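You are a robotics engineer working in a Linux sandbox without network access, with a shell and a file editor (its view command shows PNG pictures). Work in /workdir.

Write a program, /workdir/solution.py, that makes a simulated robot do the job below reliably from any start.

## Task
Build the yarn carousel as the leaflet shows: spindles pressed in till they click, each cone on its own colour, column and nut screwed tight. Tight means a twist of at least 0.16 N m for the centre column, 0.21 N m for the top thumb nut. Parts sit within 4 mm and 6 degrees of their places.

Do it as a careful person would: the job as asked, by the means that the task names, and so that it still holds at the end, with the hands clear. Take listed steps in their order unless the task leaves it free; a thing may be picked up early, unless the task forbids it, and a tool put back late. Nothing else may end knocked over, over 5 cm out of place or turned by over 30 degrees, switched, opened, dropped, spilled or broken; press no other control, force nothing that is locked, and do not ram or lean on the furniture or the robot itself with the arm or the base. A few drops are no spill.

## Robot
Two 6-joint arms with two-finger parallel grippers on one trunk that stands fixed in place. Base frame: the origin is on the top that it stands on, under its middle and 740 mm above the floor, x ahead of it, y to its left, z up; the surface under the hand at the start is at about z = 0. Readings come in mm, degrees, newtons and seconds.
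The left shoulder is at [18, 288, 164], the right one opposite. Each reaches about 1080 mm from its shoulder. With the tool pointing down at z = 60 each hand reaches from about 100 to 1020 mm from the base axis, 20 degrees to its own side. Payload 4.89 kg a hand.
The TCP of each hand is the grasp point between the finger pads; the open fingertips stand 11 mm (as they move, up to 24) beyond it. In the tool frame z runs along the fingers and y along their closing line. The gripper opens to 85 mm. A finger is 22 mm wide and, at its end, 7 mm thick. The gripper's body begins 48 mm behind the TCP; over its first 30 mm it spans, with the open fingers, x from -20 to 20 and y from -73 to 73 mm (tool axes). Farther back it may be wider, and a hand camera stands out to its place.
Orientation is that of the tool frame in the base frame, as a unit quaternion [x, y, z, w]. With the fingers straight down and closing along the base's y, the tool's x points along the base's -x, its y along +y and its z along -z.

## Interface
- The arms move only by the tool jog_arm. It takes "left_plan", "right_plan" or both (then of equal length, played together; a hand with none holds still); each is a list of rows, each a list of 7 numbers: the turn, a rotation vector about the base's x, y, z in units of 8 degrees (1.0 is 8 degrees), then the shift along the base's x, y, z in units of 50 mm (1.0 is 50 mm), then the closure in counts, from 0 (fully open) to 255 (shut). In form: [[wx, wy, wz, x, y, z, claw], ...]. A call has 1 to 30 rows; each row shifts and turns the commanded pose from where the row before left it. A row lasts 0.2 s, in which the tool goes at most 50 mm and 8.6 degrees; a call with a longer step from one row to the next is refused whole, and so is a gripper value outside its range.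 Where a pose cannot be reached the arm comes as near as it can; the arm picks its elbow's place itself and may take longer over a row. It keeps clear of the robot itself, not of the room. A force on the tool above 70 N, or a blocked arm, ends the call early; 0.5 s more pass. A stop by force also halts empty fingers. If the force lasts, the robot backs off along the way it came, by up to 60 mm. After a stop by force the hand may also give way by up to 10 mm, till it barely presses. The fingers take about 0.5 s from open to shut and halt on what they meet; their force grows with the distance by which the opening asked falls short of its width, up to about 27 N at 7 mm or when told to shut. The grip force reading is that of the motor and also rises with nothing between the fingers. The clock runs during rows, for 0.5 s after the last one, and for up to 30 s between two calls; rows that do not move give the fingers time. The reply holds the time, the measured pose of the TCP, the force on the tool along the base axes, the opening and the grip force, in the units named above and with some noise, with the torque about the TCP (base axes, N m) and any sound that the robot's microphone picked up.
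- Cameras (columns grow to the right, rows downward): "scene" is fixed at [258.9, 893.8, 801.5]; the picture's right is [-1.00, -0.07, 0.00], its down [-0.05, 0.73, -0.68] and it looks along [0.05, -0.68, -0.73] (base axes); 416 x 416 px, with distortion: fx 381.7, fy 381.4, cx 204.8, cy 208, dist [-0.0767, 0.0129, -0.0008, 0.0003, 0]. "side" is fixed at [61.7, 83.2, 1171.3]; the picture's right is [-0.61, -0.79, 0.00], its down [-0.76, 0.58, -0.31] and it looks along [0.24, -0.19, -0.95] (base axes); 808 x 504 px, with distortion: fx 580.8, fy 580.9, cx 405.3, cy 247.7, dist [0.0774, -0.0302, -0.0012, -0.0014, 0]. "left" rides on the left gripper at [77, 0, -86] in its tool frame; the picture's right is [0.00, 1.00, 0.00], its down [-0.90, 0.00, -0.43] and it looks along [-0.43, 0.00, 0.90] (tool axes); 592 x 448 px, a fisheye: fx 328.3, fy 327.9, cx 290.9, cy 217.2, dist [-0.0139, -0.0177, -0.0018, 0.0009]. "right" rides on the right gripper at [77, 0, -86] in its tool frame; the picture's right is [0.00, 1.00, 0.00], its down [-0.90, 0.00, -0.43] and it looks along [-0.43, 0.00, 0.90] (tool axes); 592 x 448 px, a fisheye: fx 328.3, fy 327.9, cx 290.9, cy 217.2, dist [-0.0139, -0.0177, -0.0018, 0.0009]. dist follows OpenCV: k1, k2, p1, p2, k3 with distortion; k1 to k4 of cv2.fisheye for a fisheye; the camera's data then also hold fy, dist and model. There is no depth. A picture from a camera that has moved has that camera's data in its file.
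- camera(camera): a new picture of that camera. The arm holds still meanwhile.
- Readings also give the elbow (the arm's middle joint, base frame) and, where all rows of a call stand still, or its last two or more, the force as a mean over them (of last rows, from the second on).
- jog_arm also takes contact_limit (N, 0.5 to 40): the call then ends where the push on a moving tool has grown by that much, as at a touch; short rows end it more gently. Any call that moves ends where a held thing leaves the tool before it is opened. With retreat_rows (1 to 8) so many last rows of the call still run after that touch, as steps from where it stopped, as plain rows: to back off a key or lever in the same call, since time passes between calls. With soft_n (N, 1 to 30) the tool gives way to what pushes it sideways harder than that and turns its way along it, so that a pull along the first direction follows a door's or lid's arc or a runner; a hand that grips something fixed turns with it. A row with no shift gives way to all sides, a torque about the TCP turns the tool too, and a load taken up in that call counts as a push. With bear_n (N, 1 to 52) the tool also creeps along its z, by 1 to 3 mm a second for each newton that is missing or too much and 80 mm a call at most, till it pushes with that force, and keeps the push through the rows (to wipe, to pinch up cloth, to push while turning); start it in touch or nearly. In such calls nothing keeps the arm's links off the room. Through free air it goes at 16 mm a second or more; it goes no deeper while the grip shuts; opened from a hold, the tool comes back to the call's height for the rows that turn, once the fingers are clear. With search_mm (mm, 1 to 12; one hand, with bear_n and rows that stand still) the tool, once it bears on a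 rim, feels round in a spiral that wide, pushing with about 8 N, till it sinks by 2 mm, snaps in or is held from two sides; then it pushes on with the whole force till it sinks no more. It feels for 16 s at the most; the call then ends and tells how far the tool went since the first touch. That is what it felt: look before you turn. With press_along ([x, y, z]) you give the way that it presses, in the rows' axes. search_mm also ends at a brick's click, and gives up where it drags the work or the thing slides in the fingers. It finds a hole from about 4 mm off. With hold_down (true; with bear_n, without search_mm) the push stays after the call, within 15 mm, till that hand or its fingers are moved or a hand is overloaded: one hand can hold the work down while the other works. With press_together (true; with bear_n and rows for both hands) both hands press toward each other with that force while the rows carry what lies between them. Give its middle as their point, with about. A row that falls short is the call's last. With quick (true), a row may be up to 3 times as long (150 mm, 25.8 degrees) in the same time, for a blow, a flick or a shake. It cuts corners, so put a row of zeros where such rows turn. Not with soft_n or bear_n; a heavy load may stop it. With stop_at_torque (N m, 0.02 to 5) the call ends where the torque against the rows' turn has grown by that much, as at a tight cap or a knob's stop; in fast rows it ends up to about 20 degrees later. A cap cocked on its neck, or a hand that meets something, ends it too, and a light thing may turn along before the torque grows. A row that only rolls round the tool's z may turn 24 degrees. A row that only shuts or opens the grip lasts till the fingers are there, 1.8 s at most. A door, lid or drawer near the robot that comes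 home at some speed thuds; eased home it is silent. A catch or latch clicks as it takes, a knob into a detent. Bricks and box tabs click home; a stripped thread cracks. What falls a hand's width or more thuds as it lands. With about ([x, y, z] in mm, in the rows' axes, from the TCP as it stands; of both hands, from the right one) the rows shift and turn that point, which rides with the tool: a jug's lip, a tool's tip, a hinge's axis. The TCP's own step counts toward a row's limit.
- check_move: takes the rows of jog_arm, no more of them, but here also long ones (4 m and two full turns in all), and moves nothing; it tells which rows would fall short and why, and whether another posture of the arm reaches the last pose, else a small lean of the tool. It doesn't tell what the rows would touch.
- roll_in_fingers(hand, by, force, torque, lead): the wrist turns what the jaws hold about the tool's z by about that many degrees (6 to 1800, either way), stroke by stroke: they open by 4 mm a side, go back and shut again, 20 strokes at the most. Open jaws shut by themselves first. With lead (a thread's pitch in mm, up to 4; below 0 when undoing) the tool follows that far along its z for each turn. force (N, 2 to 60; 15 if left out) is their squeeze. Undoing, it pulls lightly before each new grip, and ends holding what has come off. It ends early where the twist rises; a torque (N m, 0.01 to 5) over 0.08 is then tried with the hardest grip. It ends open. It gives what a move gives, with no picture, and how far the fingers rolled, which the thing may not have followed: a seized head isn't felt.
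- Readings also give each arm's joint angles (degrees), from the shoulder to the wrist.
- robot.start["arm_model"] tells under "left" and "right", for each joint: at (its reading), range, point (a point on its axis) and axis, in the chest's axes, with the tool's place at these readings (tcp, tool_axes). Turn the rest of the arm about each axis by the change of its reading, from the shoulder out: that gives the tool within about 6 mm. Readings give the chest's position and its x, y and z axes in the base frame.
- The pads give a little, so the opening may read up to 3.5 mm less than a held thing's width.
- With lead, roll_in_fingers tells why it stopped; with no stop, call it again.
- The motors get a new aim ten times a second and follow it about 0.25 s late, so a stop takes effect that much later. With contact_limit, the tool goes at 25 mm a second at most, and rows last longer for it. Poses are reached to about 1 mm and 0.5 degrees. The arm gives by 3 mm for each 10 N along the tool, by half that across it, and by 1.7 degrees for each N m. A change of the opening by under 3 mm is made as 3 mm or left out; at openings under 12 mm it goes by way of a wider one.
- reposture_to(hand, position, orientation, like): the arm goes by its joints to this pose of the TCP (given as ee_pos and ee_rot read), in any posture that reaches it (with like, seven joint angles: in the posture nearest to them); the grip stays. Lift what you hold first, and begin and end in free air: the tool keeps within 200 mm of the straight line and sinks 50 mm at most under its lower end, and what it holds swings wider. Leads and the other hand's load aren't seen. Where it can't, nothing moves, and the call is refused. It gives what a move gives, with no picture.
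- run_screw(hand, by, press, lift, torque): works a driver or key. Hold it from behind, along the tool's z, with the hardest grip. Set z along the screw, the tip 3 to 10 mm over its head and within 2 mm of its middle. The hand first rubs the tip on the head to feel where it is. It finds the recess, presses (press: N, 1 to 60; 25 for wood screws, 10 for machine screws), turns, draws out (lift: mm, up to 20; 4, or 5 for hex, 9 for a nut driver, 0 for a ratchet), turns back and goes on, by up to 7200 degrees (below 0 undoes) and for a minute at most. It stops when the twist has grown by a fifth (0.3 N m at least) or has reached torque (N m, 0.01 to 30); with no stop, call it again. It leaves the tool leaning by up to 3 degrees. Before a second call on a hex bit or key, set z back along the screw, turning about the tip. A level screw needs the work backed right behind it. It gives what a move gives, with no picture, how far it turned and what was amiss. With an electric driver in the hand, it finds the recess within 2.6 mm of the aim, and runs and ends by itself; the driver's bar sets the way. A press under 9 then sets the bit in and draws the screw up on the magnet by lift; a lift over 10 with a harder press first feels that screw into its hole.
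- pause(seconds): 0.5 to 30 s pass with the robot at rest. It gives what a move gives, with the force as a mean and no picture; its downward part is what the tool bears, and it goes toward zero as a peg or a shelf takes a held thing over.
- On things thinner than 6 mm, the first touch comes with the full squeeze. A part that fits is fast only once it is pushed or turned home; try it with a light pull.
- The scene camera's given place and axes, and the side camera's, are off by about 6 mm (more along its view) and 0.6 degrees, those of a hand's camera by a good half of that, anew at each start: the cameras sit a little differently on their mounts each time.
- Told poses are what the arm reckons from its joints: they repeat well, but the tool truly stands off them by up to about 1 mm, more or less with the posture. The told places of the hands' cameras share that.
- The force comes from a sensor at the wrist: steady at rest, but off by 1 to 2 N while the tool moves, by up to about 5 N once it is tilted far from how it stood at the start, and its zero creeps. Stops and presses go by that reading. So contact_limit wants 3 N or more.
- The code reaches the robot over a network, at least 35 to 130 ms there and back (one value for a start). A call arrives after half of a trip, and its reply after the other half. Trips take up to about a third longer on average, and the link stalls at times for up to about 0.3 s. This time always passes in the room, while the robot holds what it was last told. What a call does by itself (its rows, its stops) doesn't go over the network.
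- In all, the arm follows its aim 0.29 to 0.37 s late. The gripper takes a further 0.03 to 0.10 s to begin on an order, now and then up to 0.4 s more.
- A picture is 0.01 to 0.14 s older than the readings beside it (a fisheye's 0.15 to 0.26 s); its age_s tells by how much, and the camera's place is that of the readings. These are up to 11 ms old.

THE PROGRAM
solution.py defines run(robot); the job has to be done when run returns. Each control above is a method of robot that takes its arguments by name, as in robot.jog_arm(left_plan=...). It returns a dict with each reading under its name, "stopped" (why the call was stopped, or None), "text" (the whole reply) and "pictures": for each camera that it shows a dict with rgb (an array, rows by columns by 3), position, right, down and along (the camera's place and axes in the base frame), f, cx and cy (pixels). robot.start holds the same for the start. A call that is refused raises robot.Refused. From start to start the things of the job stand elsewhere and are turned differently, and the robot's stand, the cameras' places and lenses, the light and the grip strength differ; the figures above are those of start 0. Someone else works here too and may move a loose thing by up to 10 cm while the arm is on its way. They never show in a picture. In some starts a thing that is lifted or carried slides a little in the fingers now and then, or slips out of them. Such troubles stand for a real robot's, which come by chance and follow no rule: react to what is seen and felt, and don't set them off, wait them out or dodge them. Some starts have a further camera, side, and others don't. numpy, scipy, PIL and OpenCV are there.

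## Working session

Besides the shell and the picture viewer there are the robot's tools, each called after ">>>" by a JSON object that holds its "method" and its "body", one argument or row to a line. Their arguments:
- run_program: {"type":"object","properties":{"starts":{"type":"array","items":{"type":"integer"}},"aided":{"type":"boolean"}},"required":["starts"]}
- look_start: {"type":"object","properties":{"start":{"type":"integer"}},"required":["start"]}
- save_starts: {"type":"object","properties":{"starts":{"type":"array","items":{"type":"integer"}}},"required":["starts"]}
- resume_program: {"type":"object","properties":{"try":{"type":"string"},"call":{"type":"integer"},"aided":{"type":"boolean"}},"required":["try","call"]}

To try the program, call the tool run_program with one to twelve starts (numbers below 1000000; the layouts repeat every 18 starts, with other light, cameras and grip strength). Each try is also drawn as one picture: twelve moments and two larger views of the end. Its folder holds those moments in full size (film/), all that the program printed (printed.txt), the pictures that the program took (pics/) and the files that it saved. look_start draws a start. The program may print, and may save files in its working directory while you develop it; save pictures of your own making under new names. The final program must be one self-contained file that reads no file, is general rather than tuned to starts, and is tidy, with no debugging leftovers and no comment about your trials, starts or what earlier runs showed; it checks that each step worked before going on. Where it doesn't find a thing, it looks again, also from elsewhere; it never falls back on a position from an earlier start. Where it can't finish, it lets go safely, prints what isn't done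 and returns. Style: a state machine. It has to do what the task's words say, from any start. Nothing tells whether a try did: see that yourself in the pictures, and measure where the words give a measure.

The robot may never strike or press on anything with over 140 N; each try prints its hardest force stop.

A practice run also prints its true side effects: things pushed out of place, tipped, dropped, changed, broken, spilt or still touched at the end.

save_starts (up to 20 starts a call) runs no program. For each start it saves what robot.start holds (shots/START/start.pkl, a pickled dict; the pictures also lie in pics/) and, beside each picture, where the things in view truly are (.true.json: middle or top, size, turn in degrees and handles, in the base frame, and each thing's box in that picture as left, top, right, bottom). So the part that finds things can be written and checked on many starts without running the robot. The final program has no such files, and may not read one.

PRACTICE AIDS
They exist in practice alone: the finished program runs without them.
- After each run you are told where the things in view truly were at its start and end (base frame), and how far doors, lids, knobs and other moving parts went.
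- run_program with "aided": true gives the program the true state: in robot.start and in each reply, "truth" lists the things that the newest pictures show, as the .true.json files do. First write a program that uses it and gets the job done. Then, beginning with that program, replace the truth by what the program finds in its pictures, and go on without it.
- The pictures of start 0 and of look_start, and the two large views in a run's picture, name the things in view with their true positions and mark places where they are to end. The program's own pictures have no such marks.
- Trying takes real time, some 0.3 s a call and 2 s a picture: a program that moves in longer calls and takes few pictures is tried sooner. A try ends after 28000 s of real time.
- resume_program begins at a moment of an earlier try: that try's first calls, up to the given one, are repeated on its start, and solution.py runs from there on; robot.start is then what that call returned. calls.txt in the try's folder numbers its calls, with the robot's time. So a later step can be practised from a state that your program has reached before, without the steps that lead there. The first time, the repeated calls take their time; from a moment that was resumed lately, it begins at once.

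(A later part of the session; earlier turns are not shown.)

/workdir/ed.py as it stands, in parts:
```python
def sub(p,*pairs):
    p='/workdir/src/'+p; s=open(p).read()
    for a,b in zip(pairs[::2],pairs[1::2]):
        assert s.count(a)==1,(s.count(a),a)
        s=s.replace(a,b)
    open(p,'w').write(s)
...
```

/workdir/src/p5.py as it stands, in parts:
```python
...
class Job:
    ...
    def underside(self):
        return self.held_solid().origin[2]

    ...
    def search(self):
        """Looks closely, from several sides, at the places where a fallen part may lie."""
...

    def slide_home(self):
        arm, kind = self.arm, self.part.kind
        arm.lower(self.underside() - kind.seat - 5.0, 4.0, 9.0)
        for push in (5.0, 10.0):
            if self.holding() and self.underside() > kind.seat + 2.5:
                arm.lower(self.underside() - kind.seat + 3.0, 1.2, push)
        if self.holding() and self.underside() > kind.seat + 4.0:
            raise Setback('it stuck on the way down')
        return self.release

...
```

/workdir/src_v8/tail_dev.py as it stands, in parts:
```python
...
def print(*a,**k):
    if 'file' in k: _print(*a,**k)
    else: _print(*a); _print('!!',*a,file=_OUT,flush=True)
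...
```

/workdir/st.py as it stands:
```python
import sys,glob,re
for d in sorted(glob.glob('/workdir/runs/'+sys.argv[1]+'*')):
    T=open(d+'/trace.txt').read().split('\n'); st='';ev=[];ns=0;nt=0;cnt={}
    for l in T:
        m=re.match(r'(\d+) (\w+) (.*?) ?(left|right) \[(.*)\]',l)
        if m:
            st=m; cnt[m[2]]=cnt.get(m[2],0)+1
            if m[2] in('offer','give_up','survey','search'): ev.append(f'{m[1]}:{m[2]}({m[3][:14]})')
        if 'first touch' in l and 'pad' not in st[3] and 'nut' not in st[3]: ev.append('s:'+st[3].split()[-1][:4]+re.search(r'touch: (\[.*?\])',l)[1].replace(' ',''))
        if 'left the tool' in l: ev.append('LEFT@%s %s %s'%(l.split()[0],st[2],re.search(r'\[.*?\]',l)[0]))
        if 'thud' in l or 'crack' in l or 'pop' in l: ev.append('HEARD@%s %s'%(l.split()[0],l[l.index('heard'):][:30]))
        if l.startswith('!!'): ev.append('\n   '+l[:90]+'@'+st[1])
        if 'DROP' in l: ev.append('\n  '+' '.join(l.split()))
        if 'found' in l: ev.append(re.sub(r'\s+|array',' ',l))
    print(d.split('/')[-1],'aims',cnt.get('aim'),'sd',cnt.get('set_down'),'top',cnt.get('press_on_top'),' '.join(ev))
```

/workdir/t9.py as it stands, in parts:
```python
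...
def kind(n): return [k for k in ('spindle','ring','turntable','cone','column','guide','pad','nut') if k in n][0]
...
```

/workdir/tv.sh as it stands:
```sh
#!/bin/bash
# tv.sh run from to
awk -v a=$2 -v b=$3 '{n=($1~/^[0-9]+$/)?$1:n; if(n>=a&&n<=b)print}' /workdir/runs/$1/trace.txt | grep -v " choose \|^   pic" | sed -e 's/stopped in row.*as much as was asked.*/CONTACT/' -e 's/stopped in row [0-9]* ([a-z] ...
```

>>> {"method": "run_program", "body": {
  "starts": [126],
  "aided": false
}}

```text
start 126: the program ran to its end; ended at 1314 s after 567 calls; force stops 0; side effects: none; picture: runs/041_start126/film.png
truly, at the start (base frame, mm): iron foot middle [372.0, 73.0, 34.0], turned -5.0 degrees; thrust ring middle [326.0, 562.0, 4.0], turned -24.0 degrees; turntable middle [250.0, 345.0, 17.0], turned -84.0 degrees; yarn cone middle [218.0, 33.0, 32.0], turned -105.0 degrees; yarn cone middle [137.0, -294.0, 32.0], turned 117.0 degrees; yarn cone middle [634.0, -176.0, 32.0], turned -30.0 degrees; yarn cone middle [254.0, -335.0, 32.0], turned 9.0 degrees; yarn cone middle [109.0, 68.0, 32.0], turned -72.0 degrees; yarn cone middle [133.0, -111.0, 32.0], turned -108.0 degrees; yarn guide middle [549.0, 450.0, 8.0], turned 4.0 degrees; felt needle pad middle [336.0, -129.0, 8.0], turned -169.0 degrees; centre column middle [463.0, 314.0, 64.0], turned -33.0 degrees; cone spindle middle [420.0, -115.0, 56.0], turned 8.0 degrees; cone spindle middle [426.0, -156.0, 56.0], turned 8.0 degrees; cone spindle middle [432.0, -198.0, 56.0], turned 8.0 degrees; cone spindle middle [438.0, -239.0, 56.0], turned 8.0 degrees
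truly, at the end (base frame, mm): iron foot middle [371.0, 73.0, 34.0], turned -5.0 degrees; thrust ring middle [371.0, 72.0, 16.0], turned -107.0 degrees; turntable middle [372.0, 72.0, 37.0], turned -143.0 degrees; yarn cone middle [323.0, 36.0, 68.0], turned -67.0 degrees; yarn cone middle [380.0, 11.0, 68.0], turned 84.0 degrees; yarn cone middle [428.0, 48.0, 68.0], turned 58.0 degrees; yarn cone middle [422.0, 109.0, 68.0], turned 130.0 degrees; yarn cone middle [365.0, 133.0, 68.0], turned 18.0 degrees; yarn cone middle [316.0, 97.0, 68.0], turned -88.0 degrees; yarn guide middle [372.0, 72.0, 148.0], turned -21.0 degrees; felt needle pad middle [371.0, 73.0, 164.0], turned -172.0 degrees; centre column middle [371.0, 73.0, 119.0], turned -61.0 degrees; cone spindle middle [322.0, 35.0, 68.0], turned 29.0 degrees; cone spindle middle [380.0, 11.0, 68.0], turned 39.0 degrees; cone spindle middle [429.0, 48.0, 68.0], turned 55.0 degrees; cone spindle middle [421.0, 110.0, 68.0], turned 108.0 degrees
felt pad: it stuck on the way down
felt pad: it stuck on the way down
The carousel is built.
```

```bash
cd /workdir && python3 st.py 041; grep -n "red cone" runs/041_start126/trace.txt | head -12 | cut -c1-120; N=$(grep "felt pad" runs/041_start126/trace.txt | head -1 | cut -d' ' -f1); ./tv.sh 041_start126 $N $((N+65)) 150
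```

```text
041_start126 aims 21 sd 3 top 6 s:turn[-0.9,0.2,0.0] 
   !! felt pad: it stuck on the way down@512 
   !! felt pad: it stuck on the way down@523 
   !! The carousel is built.@567
207:286 approach red cone right [314.2  95.7 169.3  50.    0.1]
208:288 aim red cone right [217.8  33.2 112.2  60.    0. ]
210:289 take red cone right [217.8  33.2 112.2  60.    0. ]
215:294 carry red cone right [217.9  31.6  81.2  60.    0. ]
216:296 align red cone right [ 323.3   32.3  186.4 -260.    -0.3]
219:297 insert red cone right [ 323.3   32.3  186.4 -260.    -0.3]
222:301 slide_home red cone right [ 324.2   33.5  155.6 -260.    -0.3]
226:303 release red cone right [ 323.9   33.3   85.8 -260.2   -0.7]
227:305 verify red cone right [ 323.9   33.2  145.  -260.2   -0.7]
229:306 choose red cone right [ 323.9   33.2  145.  -260.2   -0.7]
497 approach felt pad left [376.1 70.5 200. -22.8 -0.2]
499 aim felt pad left [ 336.1 -129. 62.2 -30. 0. ]
500 take felt pad left [ 336.1 -129. 62.2 -30. 0. ]
 502 left 1024.4 [335.7, -127.9, 24.9] F [0.4, 0.1, 0.2] op 63.3 [8.0] 
 505 left 1029.0 [335.9, -128.0, 54.3] F [-0.3, 0.5, -0.5] op 42.3 [12.0] 
 held [ 0.2 -0. 24.9] 0.0 under 29.4 op 42.3
505 carry felt pad left [ 335.4 -128.1 54.7 -30. 0. ]
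507 align felt pad left [371.6 73.6 232.9 -30. 0. ]
 held [ 0.2 -0. 24.9] 0.0 under 207.7 op 42.0
508 insert felt pad left [371.6 73.6 232.9 -30. 0. ]
 512 left 1040.8 [371.3, 73.0, 200.6] F [-1.6, 0.0, 0.0] op 42.0 [5.0] 
 held [ 0.2 -0. 24.9] 0.0 under 175.7 op 42.0
512 slide_home felt pad left [370.1 73.1 200.9 -30. 0. ]
 513 left 1042.7 [371.2, 72.9, 186.4] F [-1.4, 0.0, 2.5] op 42.0 [9.0] 
 514 left 1044.3 [371.3, 72.9, 186.2] F [-1.1, 0.0, 1.2] op 42.0 [5.0] CONTACT
 515 left 1046.3 [371.1, 72.7, 185.5] F [0.2, -0.1, -0.6] op 42.0 [10.0] CONTACT
!! felt pad: it stuck on the way down
 held [ 0.2 -0. 24.9] 0.0 under 160.6 op 42.0
515 recover felt pad left [371.1 72.7 185.5 -29.9 0.1]
 516 left 1049.4 [370.7, 73.4, 215.2] F [-0.6, 0.5, -1.4] op 42.0 [np.float64(10.0)] 
516 carry felt pad left [371.1 72.7 215. -29.9 0.1]
518 align felt pad left [371.4 73.2 232.9 -69.9 0. ]
 held [ 0.2 -0. 24.9] 0.0 under 208.2 op 42.0
519 insert felt pad left [371.4 73.2 232.9 -69.9 0. ]
 523 left 1059.8 [371.6, 72.4, 201.2] F [0.1, -0.4, 0.8] op 42.0 [5.0] 
 held [ 0.2 -0. 24.9] 0.0 under 176.3 op 42.0
523 slide_home felt pad left [372.2 72.1 200.5 -69.9 0. ]
 524 left 1061.2 [371.4, 72.4, 200.0] F [-1.5, 0.5, -0.9] op 42.0 [9.0] CONTACT
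 525 left 1062.8 [371.3, 72.4, 199.7] F [-1.0, 0.2, -1.3] op 42.0 [5.0] CONTACT
 526 left 1067.4 [371.6, 72.5, 185.0] F [-1.2, 0.0, 0.9] op 42.0 [10.0] CONTACT
!! felt pad: it stuck on the way down
 held [ 0.2 -0. 24.9] 0.0 under 160.1 op 42.0
526 recover felt pad left [371.6 72.5 185. -69.9 0. ]
 527 left 1070.5 [371.6, 72.6, 215.3] F [-0.3, 0.2, -0.7] op 42.0 [np.float64(10.9)] 
527 carry felt pad left [371.6 72.5 214.9 -69.9 0. ]
529 align felt pad left [371.8 73.4 232.9 -29.9 0. ]
 held [ 0.2 -0. 24.9] 0.0 under 207.9 op 42.0
530 insert felt pad left [371.8 73.4 232.9 -29.9 0. ]
 534 left 1079.9 [371.7, 73.2, 206.8] F [-1.3, 0.3, -0.1] op 42.0 [5.0] CONTACT
 535 left 1085.0 [371.2, 73.0, 184.6] F [-1.0, 0.3, 0.9] op 42.0 [6.0, 6.0, [0, 0, -1]] went: [-0.3, -0.3, -15.1] / : it sank and bears again, or is h
 held [ 0.2 -0. 24.9] 0.0 under 159.7 op 42.0
535 slide_home felt pad left [371.2 73. 184.6 -30.3 0. ]
 536 left 1086.5 [371.3, 73.0, 184.7] F [-0.6, 0.3, 0.7] op 42.0 [5.0] CONTACT
 537 left 1088.4 [371.4, 72.9, 184.6] F [-0.7, 0.6, 0.9] op 42.0 [10.0] CONTACT
 held [ 0.2 -0. 24.9] 0.0 under 159.7 op 42.0
537 release felt pad left [371.4 72.9 184.6 -30.3 -0.1]
539 verify felt pad left [371.4 72.9 216. -30.3 -0.1]
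540 approach thumb nut left [371.4 72.9 216. -30.3 -0.1]
544 aim thumb nut right [ 57.7 -91.5 73.3 -240. 0. ]
545 take thumb nut right [ 57.7 -91.5 73.3 -240. 0. ]
 547 right 1107.0 [57.0, -91.4, 27.0] F [-1.3, 0.9, -1.2] op 53.2 [8.0] 
 550 right 1111.6 [56.9, -91.2, 55.9] F [-1.2, 0.6, -1.5] op 31.6 [12.0] 
 held [ 0.4 -0. 27. ] 0.1 under 28.9 op 31.6
550 carry thumb nut right [ 57.2 -91.1 56.3 -240. 0. ]
552 align thumb nut right [371.7 73.8 235. 40. 0.1]
 held [ 0.4 -0. 27. ] 0.1 under 208.4 op 31.6
553 insert thumb nut right [371.7 73.8 235. 40. 0.1]
 557 right 1124.0 [371.9, 73.0, 205.5] F [0.0, 2.5, -0.3] op 31.6 [5.0] CONTACT
 held [ 0.4 -0. 27. ] 0.1 under 178.5 op 31.6
557 screw thumb nut right [371.9 73. 205.5 40.4 0.2]
 558 right 1125.6 [372.0, 72.9, 205.5] F [-0.2, 2.2, -0.4] op 31.6 [4.0] CONTACT
 559 right 1191.4 [371.3, 72.0, 201.4] F [-0.9, 1.1, -0.8] op 47.6 [1440, 20, 0.32, 1.25] fingers rolled: 1050.0 / strokes: 7
 560 right 1256.3 [371.4, 72.4, 198.3] F [-0.4, 0.8, -1.0] op 47.6 [1440, 20, 0.32, 1.25] fingers rolled: 900.0 / strokes: 6
 561 right 1292.4 [371.8, 72.8, 197.8] F [-0.2, 1.0, 0.0] op 47.3 [1440, 20, 0.32, 1.25] fingers rolled: 231.0 / strokes: 4 / stopped: the twist at th
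 562 right 1305.1 [371.8, 72.8, 198.0] F [-0.7, 0.8, -0.8] op 47.3 [1440, 20, 0.32, 1.25] fingers rolled: 0.0 / strokes: 2 / stopped: the twist at the
562 release thumb nut right [371.8 72.8 198. 47.6 -0.3]
```

```bash
cd /workdir && for f in runs/02[3-9]*/trace.txt runs/03*/trace.txt runs/04*/trace.txt; do grep -A1 "stuck on the way" $f | tr '\n' ' ' | sed 's/!!/\n/g' | grep stuck | sed -e 's/: it stuck on the way down//' -e 's/held.*under/under/' -e 's/  */ /g' | awk -v f=$(echo $f | cut -d/ -f2) '{print f, $0}'; done | cut -c1-90 | head -40; python3 - <<'E'
import glob,re,collections,numpy as np
seat=dict(ring=12,turntable=20,cone=36,guide=140,pad=156); d=collections.defaultdict(list)
for f in glob.glob('/workdir/runs/03[3-9]*/trace.txt'):
    cur=None
    for l in open(f):
        m=re.match(r'\d+ (\w+) (.*?) (left|right)',l)
        if m: cur=m.group(1,2)
        m=re.search(r'under ([\d.]+)',l)
        if m and cur and cur[0]=='slide_home': k=cur[1].split()[-1]; d[k].append(float(m.group(1))-seat[k])
for k,v in d.items(): print(k,len(v),np.round(np.percentile(v,[0,50,90,97,100]),1))
E
```

```text
031_start48  orange cone 328 recover orange cone right [175.4 171.6 134.5 71.4 0.4] 
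034_start87  purple cone under 41.6 op 31.6 
034_start90  thrust ring under 43.3 op 53.5 
037_start100  yarn guide under 176.2 op 40.4 -- 
037_start100  yarn guide under 176.4 op 40.4 -- 
037_start100  yarn guide under 176.3 op 40.0 -- 
037_start100  yarn guide under 176.2 op 40.0 -- 
037_start100  yarn guide under 177.8 op 38.8 
041_start126  felt pad under 160.6 op 42.0 -- 
041_start126  felt pad under 160.1 op 42.0 
ring 49 [-0.6  0.1  0.4  1.  31.3]
turntable 48 [-0.1  0.3  1.1  1.9  3. ]
cone 286 [-2.  -0.1  0.2  0.4  5.6]
guide 53 [-1.1  0.1  1.8 36.3 37.8]
pad 49 [-2.8  0.3  0.7  1.5  1.8]
```

```bash
cd /workdir && cat > e23.py <<'E'
from ed import *
sub('p5.py','''    def slide_home(self):
        arm, kind''','''    def slide_home(self):
        """Takes the part down its peg; one that has slid in the fingers meets its seat a little early."""
        arm, kind''','''self.underside() > kind.seat + 4.0:''','''self.underside() > kind.seat + 8.0:''')
E
python3 e23.py && ./mk.sh final && awk 'length>120' solution.py | wc -l && cp -r src src_v9 && cp runs/040_start111/solution.py sol_v8_final.py && diff sol_v8_final.py solution.py; head -20 fuzz.py
```

```text
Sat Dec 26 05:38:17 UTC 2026
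0
1317a1318,1341
> def pad_middle(kind, picture):
>     return picture.tcp + picture.tool_axes[:, 2] * (fingertip(kind.width) - 0.5 * kind.bite)
> 
> 
> def slipped(kind, solid, picture, slide, tilt):
>     """A held solid, once it has slid down between the pads and tipped about them."""
>     pads, turn = pad_middle(kind, picture), Rotation.from_rotvec(np.radians(tilt) * picture.tool_axes[:, 1]).as_matrix()
>     return Solid(solid.shape, pads + turn @ (solid.origin - slide * UP - pads), turn @ solid.axes)
> 
> 
> def regained(part, held, picture):
>     """How a part sits in the fingers by its colour, where it has slipped right out of its expected outline."""
>     kind, last = part.kind, in_room(held, picture.tcp, picture.tool_axes)
>     needed = max(filling(last, part.surfaces, [picture], None, ()) + 0.57, 0.88)
>     if kind.shape.squat or needed > 1.0:
>         return held
>     changes = grid_points((0.0, kind.shape.drums[0][2] - kind.pinch), (-48.0, 48.0), 2.0)[:, :2]
>     middles, axes = np.stack([(guess.middle, guess.axis)
>                               for guess in (slipped(kind, last, picture, *change) for change in changes)], 1)
>     scores = outline_scores(kind.shape, part.surfaces, middles, axes, [picture], None)
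>     best = slipped(kind, last, picture, *np.median(changes[scores >= 0.95 * scores.max()], 0))
>     return in_tool(best, picture.tcp, picture.tool_axes) if scores.max() > needed else held
> 
> 
1319,1321c1343,1344
<     """How a part sits in the fingers by a picture; a slide or a tilt counts only where it shows plainly."""
<     place, axes = picture.tcp, picture.tool_axes
<     pads = place + axes[:, 2] * (fingertip(kind.width) - 0.5 * kind.bite)
---
>     """How a part sits in the fingers by its edges; a slide or a tilt counts only where it shows plainly."""
>     place, axes, pads = picture.tcp, picture.tool_axes, pad_middle(kind, picture)
1324,1325c1347
<         turn = Rotation.from_rotvec(np.radians(tilt) * axes[:, 1]).as_matrix()
<         guess = Solid(last.shape, pads + turn @ (last.origin - slide * UP - pads), turn @ last.axes)
---
>         guess = slipped(kind, last, picture, slide, tilt)
1451c1473
<         self.held = refitted(self.part.kind, self.held, picture, may_tilt)
---
>         self.held = regained(self.part, refitted(self.part.kind, self.held, picture, may_tilt), picture)
1869a1892
>         """Takes the part down its peg; one that has slid in the fingers meets its seat a little early."""
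1875c1898
<         if self.holding() and self.underside() > kind.seat + 4.0:
---
>         if self.holding() and self.underside() > kind.seat + 8.0:
# a kinematic fake robot: pictures blank / replayed at random; moves stop at random
from t15 import *
import traceback,io,contextlib
R=S.Rotation
class Fake:
    class Refused(Exception): pass
    def __init__(s,seed,mode,L=None):
        s.start=pickle.load(open(sorted(glob.glob('shots/*/start.pkl'))[0],'rb')); s.r=dict(s.start); s.rng=np.random.default_rng(seed); s.mode=mode; s.n=0; s.L=L; s.width=None
        s.cam={h:(np.array(s.r[h+'_ee_pos']),R.from_quat(s.r[h+'_ee_rot']).as_matrix(),s.start['pictures'][h]) for h in('left','right')}
    def rep(s,**k):
        s.n+=1
        if s.n>6000: raise RuntimeError('endless')
        o=dict(s.r); o.update(text='',stopped=None); o.update(k); return o
    def jog_arm(s,**a):
        h='left' if 'left_plan' in a else 'right'; rows=np.array(a[h+'_plan'])
        assert np.isfinite(rows).all() and 1<=len(rows)<=30 and 0.5<=a.get('contact_limit',1)<=40
        assert np.linalg.norm(rows[:,3:6],axis=1).max()<=1.0001 and np.linalg.norm(rows[:,:3],axis=1).max()*8<=8.6,rows
        stop=s.rng.random()<s.mode.get('stop',0)
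        if stop: rows=rows[:s.rng.integers(1,len(rows)+1)]
        q=R.from_quat(s.r[h+'_ee_rot'])
```

>>> {"method": "run_program", "body": {
  "starts": [123,129,130,131,132,134,135,137,138,139,140,144],
  "aided": false
}}

```text
start 123: the program ran to its end; ended at 1447 s after 648 calls; force stops 0; side effects: none; picture: runs/042_start123/film.png
truly, at the start (base frame, mm): iron foot middle [273.0, -57.0, 34.0], turned -12.0 degrees; thrust ring middle [263.0, 429.0, 4.0], turned -86.0 degrees; turntable middle [109.0, 209.0, 17.0], turned 82.0 degrees; yarn cone middle [392.0, 189.0, 32.0], turned 58.0 degrees; yarn cone middle [220.0, -201.0, 32.0], turned -98.0 degrees; yarn cone middle [346.0, -311.0, 32.0], turned -71.0 degrees; yarn cone middle [507.0, -387.0, 32.0], turned -75.0 degrees; yarn cone middle [473.0, -513.0, 32.0], turned 25.0 degrees; yarn cone middle [344.0, -558.0, 32.0], turned 102.0 degrees; yarn guide middle [487.0, 357.0, 8.0], turned -167.0 degrees; felt needle pad middle [319.0, -228.0, 8.0], turned -28.0 degrees; centre column middle [488.0, 216.0, 64.0], turned -23.0 degrees; cone spindle middle [431.0, -184.0, 56.0], turned 3.0 degrees; cone spindle middle [433.0, -226.0, 56.0], turned 3.0 degrees; cone spindle middle [435.0, -268.0, 56.0], turned 3.0 degrees; cone spindle middle [438.0, -310.0, 56.0], turned 3.0 degrees
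truly, at the end (base frame, mm): iron foot middle [273.0, -57.0, 34.0], turned -12.0 degrees; turntable middle [274.0, -57.0, 37.0], turned 70.0 degrees; yarn cone middle [295.0, 2.0, 68.0], turned 27.0 degrees; yarn cone middle [233.0, -9.0, 68.0], turned -89.0 degrees; yarn cone middle [213.0, -67.0, 68.0], turned 9.0 degrees; yarn cone middle [253.0, -115.0, 68.0], turned -75.0 degrees; yarn cone middle [314.0, -104.0, 68.0], turned 86.0 degrees; yarn cone middle [335.0, -45.0, 68.0], turned -119.0 degrees; yarn guide middle [273.0, -56.0, 148.0], turned 72.0 degrees; felt needle pad middle [273.0, -57.0, 164.0], turned 4.0 degrees; centre column middle [273.0, -57.0, 119.0], turned -64.0 degrees; cone spindle middle [294.0, 2.0, 68.0], turned 35.0 degrees; cone spindle middle [233.0, -10.0, 68.0], turned -14.0 degrees; cone spindle middle [213.0, -68.0, 68.0], turned -15.0 degrees; cone spindle middle [253.0, -115.0, 68.0], turned 115.0 degrees; cone spindle middle [314.0, -104.0, 68.0], turned 105.0 degrees
thrust ring: it is not where it was
thrust ring: the hand was stopped
The carousel is built.

start 129: the program ran to its end; ended at 1287 s after 540 calls; force stops 0; side effects: none; picture: runs/042_start129/film.png
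truly, at the start (base frame, mm): iron foot middle [175.0, -12.0, 34.0], turned -90.0 degrees; thrust ring middle [310.0, 390.0, 4.0], turned -75.0 degrees; turntable middle [256.0, 184.0, 17.0], turned 4.0 degrees; yarn cone middle [259.0, -131.0, 32.0], turned 88.0 degrees; yarn cone middle [441.0, 29.0, 32.0], turned 27.0 degrees; yarn cone middle [349.0, -446.0, 32.0], turned -91.0 degrees; yarn cone middle [320.0, 18.0, 32.0], turned 30.0 degrees; yarn cone middle [610.0, -340.0, 32.0], turned 127.0 degrees; yarn cone middle [178.0, -208.0, 32.0], turned 134.0 degrees; yarn guide middle [536.0, 401.0, 8.0], turned -62.0 degrees; felt needle pad middle [531.0, -258.0, 8.0], turned 9.0 degrees; centre column middle [435.0, 186.0, 64.0], turned -28.0 degrees; cone spindle middle [452.0, -97.0, 56.0], turned -10.0 degrees; cone spindle middle [445.0, -139.0, 56.0], turned -10.0 degrees; cone spindle middle [437.0, -180.0, 56.0], turned -10.0 degrees; cone spindle middle [430.0, -221.0, 56.0], turned -10.0 degrees
truly, at the end (base frame, mm): iron foot middle [175.0, -12.0, 34.0], turned -90.0 degrees; thrust ring middle [175.0, -12.0, 16.0], turned -163.0 degrees; turntable middle [175.0, -11.0, 37.0], turned -23.0 degrees; yarn cone middle [232.0, -36.0, 68.0], turned 109.0 degrees; yarn cone middle [224.0, 26.0, 68.0], turned 99.0 degrees; yarn cone middle [167.0, 50.0, 68.0], turned -51.0 degrees; yarn cone middle [117.0, 13.0, 68.0], turned -170.0 degrees; yarn cone middle [126.0, -49.0, 68.0], turned -122.0 degrees; yarn cone middle [183.0, -73.0, 68.0], turned 115.0 degrees; yarn guide middle [174.0, -12.0, 148.0], turned -142.0 degrees; felt needle pad middle [175.0, -12.0, 164.0], turned 53.0 degrees; centre column middle [175.0, -12.0, 119.0], turned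 -67.0 degrees; cone spindle middle [232.0, -35.0, 68.0], turned -16.0 degrees; cone spindle middle [224.0, 26.0, 68.0], turned -7.0 degrees; cone spindle middle [167.0, 50.0, 68.0], turned -7.0 degrees; cone spindle middle [117.0, 13.0, 68.0], turned 124.0 degrees
The carousel is built.

start 130: the program ran to its end; ended at 1289 s after 556 calls; force stops 0; side effects: none; picture: runs/042_start130/film.png
truly, at the start (base frame, mm): iron foot middle [214.0, 144.0, 34.0], turned -175.0 degrees; thrust ring middle [153.0, 579.0, 4.0], turned 29.0 degrees; turntable middle [272.0, 391.0, 17.0], turned 86.0 degrees; yarn cone middle [364.0, 168.0, 32.0], turned -42.0 degrees; yarn cone middle [130.0, -51.0, 32.0], turned 151.0 degrees; yarn cone middle [156.0, -149.0, 32.0], turned 123.0 degrees; yarn cone middle [277.0, -207.0, 32.0], turned 32.0 degrees; yarn cone middle [340.0, 78.0, 32.0], turned -171.0 degrees; yarn cone middle [544.0, -203.0, 32.0], turned 165.0 degrees; yarn guide middle [295.0, 591.0, 8.0], turned -70.0 degrees; felt needle pad middle [183.0, -263.0, 8.0], turned 109.0 degrees; centre column middle [520.0, 335.0, 64.0], turned -31.0 degrees; cone spindle middle [393.0, -27.0, 56.0], turned 1.0 degrees; cone spindle middle [393.0, -69.0, 56.0], turned 1.0 degrees; cone spindle middle [394.0, -111.0, 56.0], turned 1.0 degrees; cone spindle middle [394.0, -153.0, 56.0], turned 1.0 degrees
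truly, at the end (base frame, mm): iron foot middle [214.0, 145.0, 34.0], turned -175.0 degrees; thrust ring middle [213.0, 145.0, 16.0], turned -80.0 degrees; turntable middle [214.0, 145.0, 37.0], turned 23.0 degrees; yarn cone middle [271.0, 168.0, 68.0], turned -74.0 degrees; yarn cone middle [221.0, 206.0, 68.0], turned -170.0 degrees; yarn cone middle [165.0, 182.0, 68.0], turned -148.0 degrees; yarn cone middle [156.0, 122.0, 68.0], turned 103.0 degrees; yarn cone middle [206.0, 82.0, 68.0], turned -171.0 degrees; yarn cone middle [264.0, 107.0, 68.0], turned -87.0 degrees; yarn guide middle [213.0, 145.0, 148.0], turned 144.0 degrees; felt needle pad middle [214.0, 145.0, 164.0], turned 136.0 degrees; centre column middle [214.0, 145.0, 119.0], turned -141.0 degrees; cone spindle middle [271.0, 168.0, 68.0], turned 43.0 degrees; cone spindle middle [222.0, 206.0, 68.0], turned 56.0 degrees; cone spindle middle [165.0, 182.0, 68.0], turned 45.0 degrees; cone spindle middle [157.0, 121.0, 68.0], turned 23.0 degrees
The carousel is built.

start 131: the program ran to its end; ended at 1285 s after 552 calls; force stops 0; side effects: none; picture: runs/042_start131/film.png
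truly, at the start (base frame, mm): iron foot middle [190.0, -47.0, 34.0], turned 176.0 degrees; thrust ring middle [449.0, 24.0, 4.0], turned 118.0 degrees; turntable middle [199.0, 221.0, 17.0], turned 171.0 degrees; yarn cone middle [192.0, -400.0, 32.0], turned -78.0 degrees; yarn cone middle [518.0, -415.0, 32.0], turned 12.0 degrees; yarn cone middle [548.0, -324.0, 32.0], turned 52.0 degrees; yarn cone middle [254.0, -293.0, 32.0], turned 16.0 degrees; yarn cone middle [163.0, -563.0, 32.0], turned -108.0 degrees; yarn cone middle [251.0, -177.0, 32.0], turned -112.0 degrees; yarn guide middle [415.0, 325.0, 8.0], turned 177.0 degrees; felt needle pad middle [368.0, -445.0, 8.0], turned -31.0 degrees; centre column middle [412.0, 214.0, 64.0], turned 18.0 degrees; cone spindle middle [428.0, -79.0, 56.0], turned -8.0 degrees; cone spindle middle [422.0, -121.0, 56.0], turned -8.0 degrees; cone spindle middle [416.0, -162.0, 56.0], turned -8.0 degrees; cone spindle middle [410.0, -204.0, 56.0], turned -8.0 degrees
truly, at the end (base frame, mm): iron foot middle [190.0, -47.0, 34.0], turned 176.0 degrees; thrust ring middle [190.0, -47.0, 16.0], turned 75.0 degrees; turntable middle [190.0, -47.0, 37.0], turned 132.0 degrees; yarn cone middle [150.0, 0.0, 68.0], turned -48.0 degrees; yarn cone middle [129.0, -59.0, 68.0], turned 123.0 degrees; yarn cone middle [171.0, -106.0, 68.0], turned 41.0 degrees; yarn cone middle [231.0, -93.0, 68.0], turned 56.0 degrees; yarn cone middle [251.0, -34.0, 68.0], turned 18.0 degrees; yarn cone middle [210.0, 12.0, 68.0], turned 176.0 degrees; yarn guide middle [190.0, -47.0, 148.0], turned 129.0 degrees; felt needle pad middle [190.0, -47.0, 164.0], turned 48.0 degrees; centre column middle [190.0, -47.0, 119.0], turned -21.0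 degrees; cone spindle middle [149.0, -1.0, 68.0], turned 4.0 degrees; cone spindle middle [129.0, -59.0, 68.0], turned -6.0 degrees; cone spindle middle [170.0, -106.0, 68.0], turned -17.0 degrees; cone spindle middle [231.0, -93.0, 68.0], turned -29.0 degrees
The carousel is built.

start 132: the program ran to its end; ended at 1330 s after 572 calls; force stops 0; side effects: none; picture: runs/042_start132/film.png
truly, at the start (base frame, mm): iron foot middle [248.0, 45.0, 34.0], turned 179.0 degrees; thrust ring middle [487.0, 407.0, 4.0], turned -131.0 degrees; turntable middle [306.0, 284.0, 17.0], turned 16.0 degrees; yarn cone middle [345.0, -116.0, 32.0], turned -33.0 degrees; yarn cone middle [532.0, -316.0, 32.0], turned 80.0 degrees; yarn cone middle [463.0, -336.0, 32.0], turned 117.0 degrees; yarn cone middle [292.0, -406.0, 32.0], turned 12.0 degrees; yarn cone middle [346.0, -248.0, 32.0], turned 79.0 degrees; yarn cone middle [117.0, -194.0, 32.0], turned -119.0 degrees; yarn guide middle [212.0, 501.0, 8.0], turned 99.0 degrees; felt needle pad middle [463.0, -456.0, 8.0], turned -107.0 degrees; centre column middle [461.0, 279.0, 64.0], turned 5.0 degrees; cone spindle middle [442.0, -63.0, 56.0], turned -2.0 degrees; cone spindle middle [441.0, -105.0, 56.0], turned -2.0 degrees; cone spindle middle [439.0, -146.0, 56.0], turned -2.0 degrees; cone spindle middle [437.0, -188.0, 56.0], turned -2.0 degrees
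truly, at the end (base frame, mm): iron foot middle [248.0, 45.0, 34.0], turned 179.0 degrees; turntable middle [248.0, 46.0, 37.0], turned -29.0 degrees; yarn cone middle [302.0, 14.0, 68.0], turned -84.0 degrees; yarn cone middle [302.0, 78.0, 68.0], turned 177.0 degrees; yarn cone middle [247.0, 108.0, 68.0], turned 166.0 degrees; yarn cone middle [194.0, 76.0, 68.0], turned 101.0 degrees; yarn cone middle [194.0, 14.0, 68.0], turned 160.0 degrees; yarn cone middle [248.0, -16.0, 68.0], turned -159.0 degrees; yarn guide middle [248.0, 45.0, 148.0], turned -28.0 degrees; felt needle pad middle [247.0, 45.0, 164.0], turned -23.0 degrees; centre column middle [248.0, 45.0, 119.0], turned -34.0 degrees; cone spindle middle [302.0, 15.0, 68.0], turned 29.0 degrees; cone spindle middle [301.0, 77.0, 68.0], turned 25.0 degrees; cone spindle middle [247.0, 108.0, 68.0], turned 31.0 degrees; cone spindle middle [194.0, 76.0, 68.0], turned 20.0 degrees; cone spindle middle [194.0, 14.0, 68.0], turned -20.0 degrees
red cone: it is not where it was
The carousel is built.

start 134: the program ran to its end; ended at 1288 s after 540 calls; force stops 0; side effects: none; picture: runs/042_start134/film.png
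truly, at the start (base frame, mm): iron foot middle [384.0, 132.0, 34.0], turned 0.0 degrees; thrust ring middle [451.0, 308.0, 4.0], turned 7.0 degrees; turntable middle [122.0, 208.0, 17.0], turned -161.0 degrees; yarn cone middle [102.0, -203.0, 32.0], turned 29.0 degrees; yarn cone middle [245.0, 42.0, 32.0], turned 88.0 degrees; yarn cone middle [141.0, -292.0, 32.0], turned -108.0 degrees; yarn cone middle [247.0, -253.0, 32.0], turned 57.0 degrees; yarn cone middle [352.0, -177.0, 32.0], turned -20.0 degrees; yarn cone middle [375.0, -301.0, 32.0], turned 153.0 degrees; yarn guide middle [330.0, 603.0, 8.0], turned -116.0 degrees; felt needle pad middle [199.0, -95.0, 8.0], turned -28.0 degrees; centre column middle [502.0, 400.0, 64.0], turned -18.0 degrees; cone spindle middle [459.0, -59.0, 56.0], turned -5.0 degrees; cone spindle middle [455.0, -100.0, 56.0], turned -5.0 degrees; cone spindle middle [451.0, -142.0, 56.0], turned -5.0 degrees; cone spindle middle [448.0, -184.0, 56.0], turned -5.0 degrees
truly, at the end (base frame, mm): iron foot middle [383.0, 132.0, 34.0], turned 0.0 degrees; thrust ring middle [383.0, 132.0, 16.0], turned -23.0 degrees; turntable middle [384.0, 132.0, 37.0], turned -149.0 degrees; yarn cone middle [330.0, 101.0, 68.0], turned 78.0 degrees; yarn cone middle [386.0, 70.0, 68.0], turned 107.0 degrees; yarn cone middle [439.0, 103.0, 68.0], turned -139.0 degrees; yarn cone middle [437.0, 165.0, 68.0], turned 135.0 degrees; yarn cone middle [383.0, 195.0, 68.0], turned -32.0 degrees; yarn cone middle [330.0, 162.0, 68.0], turned -148.0 degrees; yarn guide middle [383.0, 132.0, 148.0], turned -149.0 degrees; felt needle pad middle [383.0, 132.0, 164.0], turned 16.0 degrees; centre column middle [383.0, 132.0, 119.0], turned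 -58.0 degrees; cone spindle middle [331.0, 100.0, 68.0], turned 36.0 degrees; cone spindle middle [385.0, 70.0, 68.0], turned 34.0 degrees; cone spindle middle [438.0, 102.0, 68.0], turned 44.0 degrees; cone spindle middle [437.0, 164.0, 68.0], turned 45.0 degrees
The carousel is built.

start 135: the program ran to its end; ended at 1188 s after 530 calls; force stops 0; side effects: none; picture: runs/042_start135/film.png
truly, at the start (base frame, mm): iron foot middle [361.0, 57.0, 34.0], turned -95.0 degrees; thrust ring middle [250.0, 552.0, 4.0], turned 5.0 degrees; turntable middle [276.0, 290.0, 17.0], turned 51.0 degrees; yarn cone middle [222.0, 78.0, 32.0], turned -4.0 degrees; yarn cone middle [255.0, -74.0, 32.0], turned -9.0 degrees; yarn cone middle [268.0, -307.0, 32.0], turned 44.0 degrees; yarn cone middle [572.0, -308.0, 32.0], turned 166.0 degrees; yarn cone middle [319.0, -404.0, 32.0], turned -133.0 degrees; yarn cone middle [50.0, -204.0, 32.0], turned -156.0 degrees; yarn guide middle [527.0, 471.0, 8.0], turned -43.0 degrees; felt needle pad middle [313.0, -182.0, 8.0], turned -171.0 degrees; centre column middle [435.0, 205.0, 64.0], turned -19.0 degrees; cone spindle middle [400.0, -107.0, 56.0], turned 3.0 degrees; cone spindle middle [402.0, -149.0, 56.0], turned 3.0 degrees; cone spindle middle [405.0, -191.0, 56.0], turned 3.0 degrees; cone spindle middle [407.0, -233.0, 56.0], turned 3.0 degrees
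truly, at the end (base frame, mm): iron foot middle [361.0, 57.0, 34.0], turned -95.0 degrees; turntable middle [361.0, 57.0, 37.0], turned 23.0 degrees; yarn cone middle [419.0, 82.0, 68.0], turned -4.0 degrees; yarn cone middle [369.0, 118.0, 68.0], turned 22.0 degrees; yarn cone middle [311.0, 95.0, 68.0], turned 95.0 degrees; yarn cone middle [304.0, 33.0, 68.0], turned -131.0 degrees; yarn cone middle [354.0, -5.0, 68.0], turned -102.0 degrees; yarn cone middle [411.0, 21.0, 68.0], turned -166.0 degrees; yarn guide middle [361.0, 57.0, 148.0], turned -93.0 degrees; felt needle pad middle [361.0, 57.0, 164.0], turned -134.0 degrees; centre column middle [361.0, 57.0, 119.0], turned -39.0 degrees; cone spindle middle [418.0, 82.0, 68.0], turned 48.0 degrees; cone spindle middle [368.0, 119.0, 68.0], turned 57.0 degrees; cone spindle middle [311.0, 94.0, 68.0], turned 47.0 degrees; cone spindle middle [304.0, 33.0, 68.0], turned -14.0 degrees; cone spindle middle [354.0, -4.0, 68.0], turned -26.0 degrees
The carousel is built.

start 137: the program ran to its end; ended at 1465 s after 630 calls; force stops 0; side effects: none; picture: runs/042_start137/film.png
truly, at the start (base frame, mm): iron foot middle [324.0, -91.0, 34.0], turned 1.0 degrees; thrust ring middle [207.0, 265.0, 4.0], turned -124.0 degrees; turntable middle [155.0, 102.0, 17.0], turned 4.0 degrees; yarn cone middle [608.0, -434.0, 32.0], turned -158.0 degrees; yarn cone middle [276.0, -256.0, 32.0], turned -85.0 degrees; yarn cone middle [186.0, -345.0, 32.0], turned -27.0 degrees; yarn cone middle [190.0, -117.0, 32.0], turned -141.0 degrees; yarn cone middle [166.0, -241.0, 32.0], turned -176.0 degrees; yarn cone middle [297.0, -640.0, 32.0], turned 52.0 degrees; yarn guide middle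 [339.0, 214.0, 8.0], turned 170.0 degrees; felt needle pad middle [254.0, -506.0, 8.0], turned -11.0 degrees; centre column middle [412.0, 101.0, 64.0], turned 38.0 degrees; cone spindle middle [435.0, -275.0, 56.0], turned 0.0 degrees; cone spindle middle [435.0, -317.0, 56.0], turned 0.0 degrees; cone spindle middle [435.0, -359.0, 56.0], turned 0.0 degrees; cone spindle middle [435.0, -401.0, 56.0], turned 0.0 degrees
truly, at the end (base frame, mm): iron foot middle [324.0, -92.0, 34.0], turned 1.0 degrees; thrust ring middle [324.0, -92.0, 16.0], turned 143.0 degrees; turntable middle [324.0, -92.0, 37.0], turned 5.0 degrees; yarn cone middle [386.0, -87.0, 68.0], turned -79.0 degrees; yarn cone middle [351.0, -36.0, 68.0], turned -104.0 degrees; yarn cone middle [288.0, -41.0, 68.0], turned 5.0 degrees; yarn cone middle [262.0, -97.0, 68.0], turned -110.0 degrees; yarn cone middle [298.0, -149.0, 68.0], turned 153.0 degrees; yarn cone middle [359.0, -143.0, 68.0], turned 166.0 degrees; yarn guide middle [324.0, -91.0, 148.0], turned 125.0 degrees; felt needle pad middle [325.0, -92.0, 164.0], turned 89.0 degrees; centre column middle [324.0, -92.0, 119.0], turned 28.0 degrees; cone spindle middle [386.0, -87.0, 68.0], turned -37.0 degrees; cone spindle middle [351.0, -36.0, 68.0], turned 114.0 degrees; cone spindle middle [289.0, -41.0, 68.0], turned 113.0 degrees; cone spindle middle [262.0, -97.0, 68.0], turned 112.0 degrees
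thrust ring: the hand was stopped
thrust ring: it stuck on the way down
The carousel is built.

start 138: the program ran to its end; ended at 1340 s after 564 calls; force stops 0; side effects: none; picture: runs/042_start138/film.png
truly, at the start (base frame, mm): iron foot middle [186.0, 108.0, 34.0], turned 94.0 degrees; thrust ring middle [249.0, 467.0, 4.0], turned 160.0 degrees; turntable middle [341.0, 307.0, 17.0], turned 88.0 degrees; yarn cone middle [380.0, 79.0, 32.0], turned 163.0 degrees; yarn cone middle [536.0, -233.0, 32.0], turned -46.0 degrees; yarn cone middle [256.0, -300.0, 32.0], turned -175.0 degrees; yarn cone middle [330.0, -143.0, 32.0], turned -16.0 degrees; yarn cone middle [629.0, -303.0, 32.0], turned -61.0 degrees; yarn cone middle [213.0, -214.0, 32.0], turned -26.0 degrees; yarn guide middle [424.0, 497.0, 8.0], turned 8.0 degrees; felt needle pad middle [353.0, -226.0, 8.0], turned -43.0 degrees; centre column middle [486.0, 352.0, 64.0], turned -18.0 degrees; cone spindle middle [435.0, -75.0, 56.0], turned 0.0 degrees; cone spindle middle [435.0, -117.0, 56.0], turned 0.0 degrees; cone spindle middle [435.0, -159.0, 56.0], turned 0.0 degrees; cone spindle middle [435.0, -201.0, 56.0], turned 0.0 degrees
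truly, at the end (base frame, mm): iron foot middle [186.0, 109.0, 34.0], turned 94.0 degrees; turntable middle [186.0, 109.0, 37.0], turned 43.0 degrees; yarn cone middle [232.0, 151.0, 68.0], turned 163.0 degrees; yarn cone middle [173.0, 169.0, 68.0], turned -65.0 degrees; yarn cone middle [127.0, 127.0, 68.0], turned -95.0 degrees; yarn cone middle [141.0, 67.0, 68.0], turned 65.0 degrees; yarn cone middle [200.0, 48.0, 68.0], turned -42.0 degrees; yarn cone middle [245.0, 91.0, 68.0], turned 12.0 degrees; yarn guide middle [186.0, 108.0, 148.0], turned -79.0 degrees; felt needle pad middle [186.0, 108.0, 164.0], turned -55.0 degrees; centre column middle [186.0, 109.0, 119.0], turned -113.0 degrees; cone spindle middle [231.0, 151.0, 68.0], turned 45.0 degrees; cone spindle middle [172.0, 169.0, 68.0], turned 45.0 degrees; cone spindle middle [127.0, 127.0, 68.0], turned 24.0 degrees; cone spindle middle [141.0, 67.0, 68.0], turned 22.0 degrees; cone spindle middle [200.0, 48.0, 68.0], turned -10.0 degrees
orange cone: it is not where it was
The carousel is built.

start 139: the program ran to its end; ended at 1360 s after 597 calls; force stops 0; side effects: none; picture: runs/042_start139/film.png
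truly, at the start (base frame, mm): iron foot middle [361.0, -53.0, 34.0], turned 177.0 degrees; thrust ring middle [448.0, 310.0, 4.0], turned -169.0 degrees; turntable middle [198.0, 182.0, 17.0], turned -73.0 degrees; yarn cone middle [95.0, -185.0, 32.0], turned -133.0 degrees; yarn cone middle [345.0, -215.0, 32.0], turned 27.0 degrees; yarn cone middle [575.0, -353.0, 32.0], turned -93.0 degrees; yarn cone middle [398.0, -556.0, 32.0], turned 146.0 degrees; yarn cone middle [216.0, -215.0, 32.0], turned 46.0 degrees; yarn cone middle [91.0, -87.0, 32.0], turned 177.0 degrees; yarn guide middle [292.0, 435.0, 8.0], turned -90.0 degrees; felt needle pad middle [294.0, -420.0, 8.0], turned 80.0 degrees; centre column middle [466.0, 241.0, 64.0], turned -20.0 degrees; cone spindle middle [430.0, -179.0, 56.0], turned -4.0 degrees; cone spindle middle [427.0, -221.0, 56.0], turned -4.0 degrees; cone spindle middle [424.0, -263.0, 56.0], turned -4.0 degrees; cone spindle middle [421.0, -305.0, 56.0], turned -4.0 degrees
truly, at the end (base frame, mm): iron foot middle [361.0, -53.0, 34.0], turned 177.0 degrees; thrust ring middle [361.0, -53.0, 16.0], turned 170.0 degrees; turntable middle [361.0, -52.0, 37.0], turned -82.0 degrees; yarn cone middle [370.0, -114.0, 68.0], turned -154.0 degrees; yarn cone middle [419.0, -75.0, 68.0], turned 55.0 degrees; yarn cone middle [411.0, -13.0, 68.0], turned -37.0 degrees; yarn cone middle [353.0, 10.0, 68.0], turned -157.0 degrees; yarn cone middle [303.0, -29.0, 68.0], turned 77.0 degrees; yarn cone middle [313.0, -90.0, 68.0], turned 57.0 degrees; yarn guide middle [360.0, -52.0, 148.0], turned 158.0 degrees; felt needle pad middle [361.0, -53.0, 164.0], turned 146.0 degrees; centre column middle [361.0, -53.0, 119.0], turned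 -60.0 degrees; cone spindle middle [370.0, -114.0, 68.0], turned -43.0 degrees; cone spindle middle [419.0, -75.0, 68.0], turned -45.0 degrees; cone spindle middle [410.0, -14.0, 68.0], turned -43.0 degrees; cone spindle middle [353.0, 9.0, 68.0], turned 109.0 degrees
The carousel is built.

start 140: the program ran to its end; ended at 1261 s after 571 calls; force stops 0; side effects: none; picture: runs/042_start140/film.png
truly, at the start (base frame, mm): iron foot middle [303.0, -126.0, 34.0], turned 4.0 degrees; thrust ring middle [252.0, 273.0, 4.0], turned -142.0 degrees; turntable middle [217.0, 87.0, 17.0], turned -7.0 degrees; yarn cone middle [327.0, -595.0, 32.0], turned -85.0 degrees; yarn cone middle [394.0, -271.0, 32.0], turned 103.0 degrees; yarn cone middle [202.0, -529.0, 32.0], turned -147.0 degrees; yarn cone middle [445.0, -167.0, 32.0], turned 40.0 degrees; yarn cone middle [481.0, -406.0, 32.0], turned 111.0 degrees; yarn cone middle [152.0, -211.0, 32.0], turned -164.0 degrees; yarn guide middle [420.0, 389.0, 8.0], turned 54.0 degrees; felt needle pad middle [59.0, -165.0, 8.0], turned -99.0 degrees; centre column middle [467.0, 102.0, 64.0], turned 4.0 degrees; cone spindle middle [290.0, -339.0, 56.0], turned 26.0 degrees; cone spindle middle [309.0, -377.0, 56.0], turned 26.0 degrees; cone spindle middle [327.0, -415.0, 56.0], turned 26.0 degrees; cone spindle middle [345.0, -453.0, 56.0], turned 26.0 degrees
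truly, at the end (base frame, mm): iron foot middle [303.0, -126.0, 34.0], turned 4.0 degrees; thrust ring middle [303.0, -126.0, 16.0], turned 167.0 degrees; turntable middle [303.0, -126.0, 37.0], turned -20.0 degrees; yarn cone middle [360.0, -147.0, 68.0], turned 14.0 degrees; yarn cone middle [350.0, -85.0, 68.0], turned -146.0 degrees; yarn cone middle [292.0, -64.0, 68.0], turned -94.0 degrees; yarn cone middle [245.0, -104.0, 68.0], turned 71.0 degrees; yarn cone middle [256.0, -166.0, 68.0], turned 81.0 degrees; yarn cone middle [314.0, -186.0, 68.0], turned 158.0 degrees; yarn guide middle [302.0, -126.0, 148.0], turned -21.0 degrees; felt needle pad middle [302.0, -126.0, 164.0], turned -141.0 degrees; centre column middle [303.0, -126.0, 119.0], turned -5.0 degrees; cone spindle middle [361.0, -147.0, 68.0], turned 87.0 degrees; cone spindle middle [350.0, -86.0, 68.0], turned 97.0 degrees; cone spindle middle [292.0, -65.0, 68.0], turned 110.0 degrees; cone spindle middle [244.0, -105.0, 68.0], turned 108.0 degrees
The carousel is built.

start 144: the program ran to its end; ended at 1480 s after 644 calls; force stops 0; side effects: none; picture: runs/042_start144/film.png
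truly, at the start (base frame, mm): iron foot middle [372.0, 73.0, 34.0], turned -5.0 degrees; thrust ring middle [326.0, 562.0, 4.0], turned -24.0 degrees; turntable middle [250.0, 345.0, 17.0], turned -84.0 degrees; yarn cone middle [218.0, 33.0, 32.0], turned -105.0 degrees; yarn cone middle [137.0, -294.0, 32.0], turned 117.0 degrees; yarn cone middle [634.0, -176.0, 32.0], turned -30.0 degrees; yarn cone middle [254.0, -335.0, 32.0], turned 9.0 degrees; yarn cone middle [109.0, 68.0, 32.0], turned -72.0 degrees; yarn cone middle [133.0, -111.0, 32.0], turned -108.0 degrees; yarn guide middle [549.0, 450.0, 8.0], turned 4.0 degrees; felt needle pad middle [336.0, -129.0, 8.0], turned -169.0 degrees; centre column middle [463.0, 314.0, 64.0], turned -33.0 degrees; cone spindle middle [420.0, -115.0, 56.0], turned 8.0 degrees; cone spindle middle [426.0, -156.0, 56.0], turned 8.0 degrees; cone spindle middle [432.0, -198.0, 56.0], turned 8.0 degrees; cone spindle middle [438.0, -239.0, 56.0], turned 8.0 degrees
truly, at the end (base frame, mm): iron foot middle [372.0, 72.0, 34.0], turned -5.0 degrees; turntable middle [372.0, 72.0, 37.0], turned -140.0 degrees; yarn cone middle [325.0, 33.0, 68.0], turned -57.0 degrees; yarn cone middle [384.0, 11.0, 68.0], turned 94.0 degrees; yarn cone middle [431.0, 51.0, 68.0], turned 58.0 degrees; yarn cone middle [420.0, 112.0, 68.0], turned 131.0 degrees; yarn cone middle [362.0, 133.0, 68.0], turned 19.0 degrees; yarn cone middle [314.0, 94.0, 68.0], turned -87.0 degrees; yarn guide middle [372.0, 72.0, 148.0], turned -19.0 degrees; felt needle pad middle [371.0, 72.0, 164.0], turned -172.0 degrees; centre column middle [372.0, 72.0, 119.0], turned -62.0 degrees; cone spindle middle [325.0, 32.0, 68.0], turned 28.0 degrees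; cone spindle middle [383.0, 11.0, 68.0], turned 27.0 degrees; cone spindle middle [430.0, 51.0, 68.0], turned 39.0 degrees; cone spindle middle [419.0, 112.0, 68.0], turned 106.0 degrees; cone spindle middle [361.0, 133.0, 68.0], turned 58.0 degrees
spindle on blue: it did not click home
The carousel is built.
```

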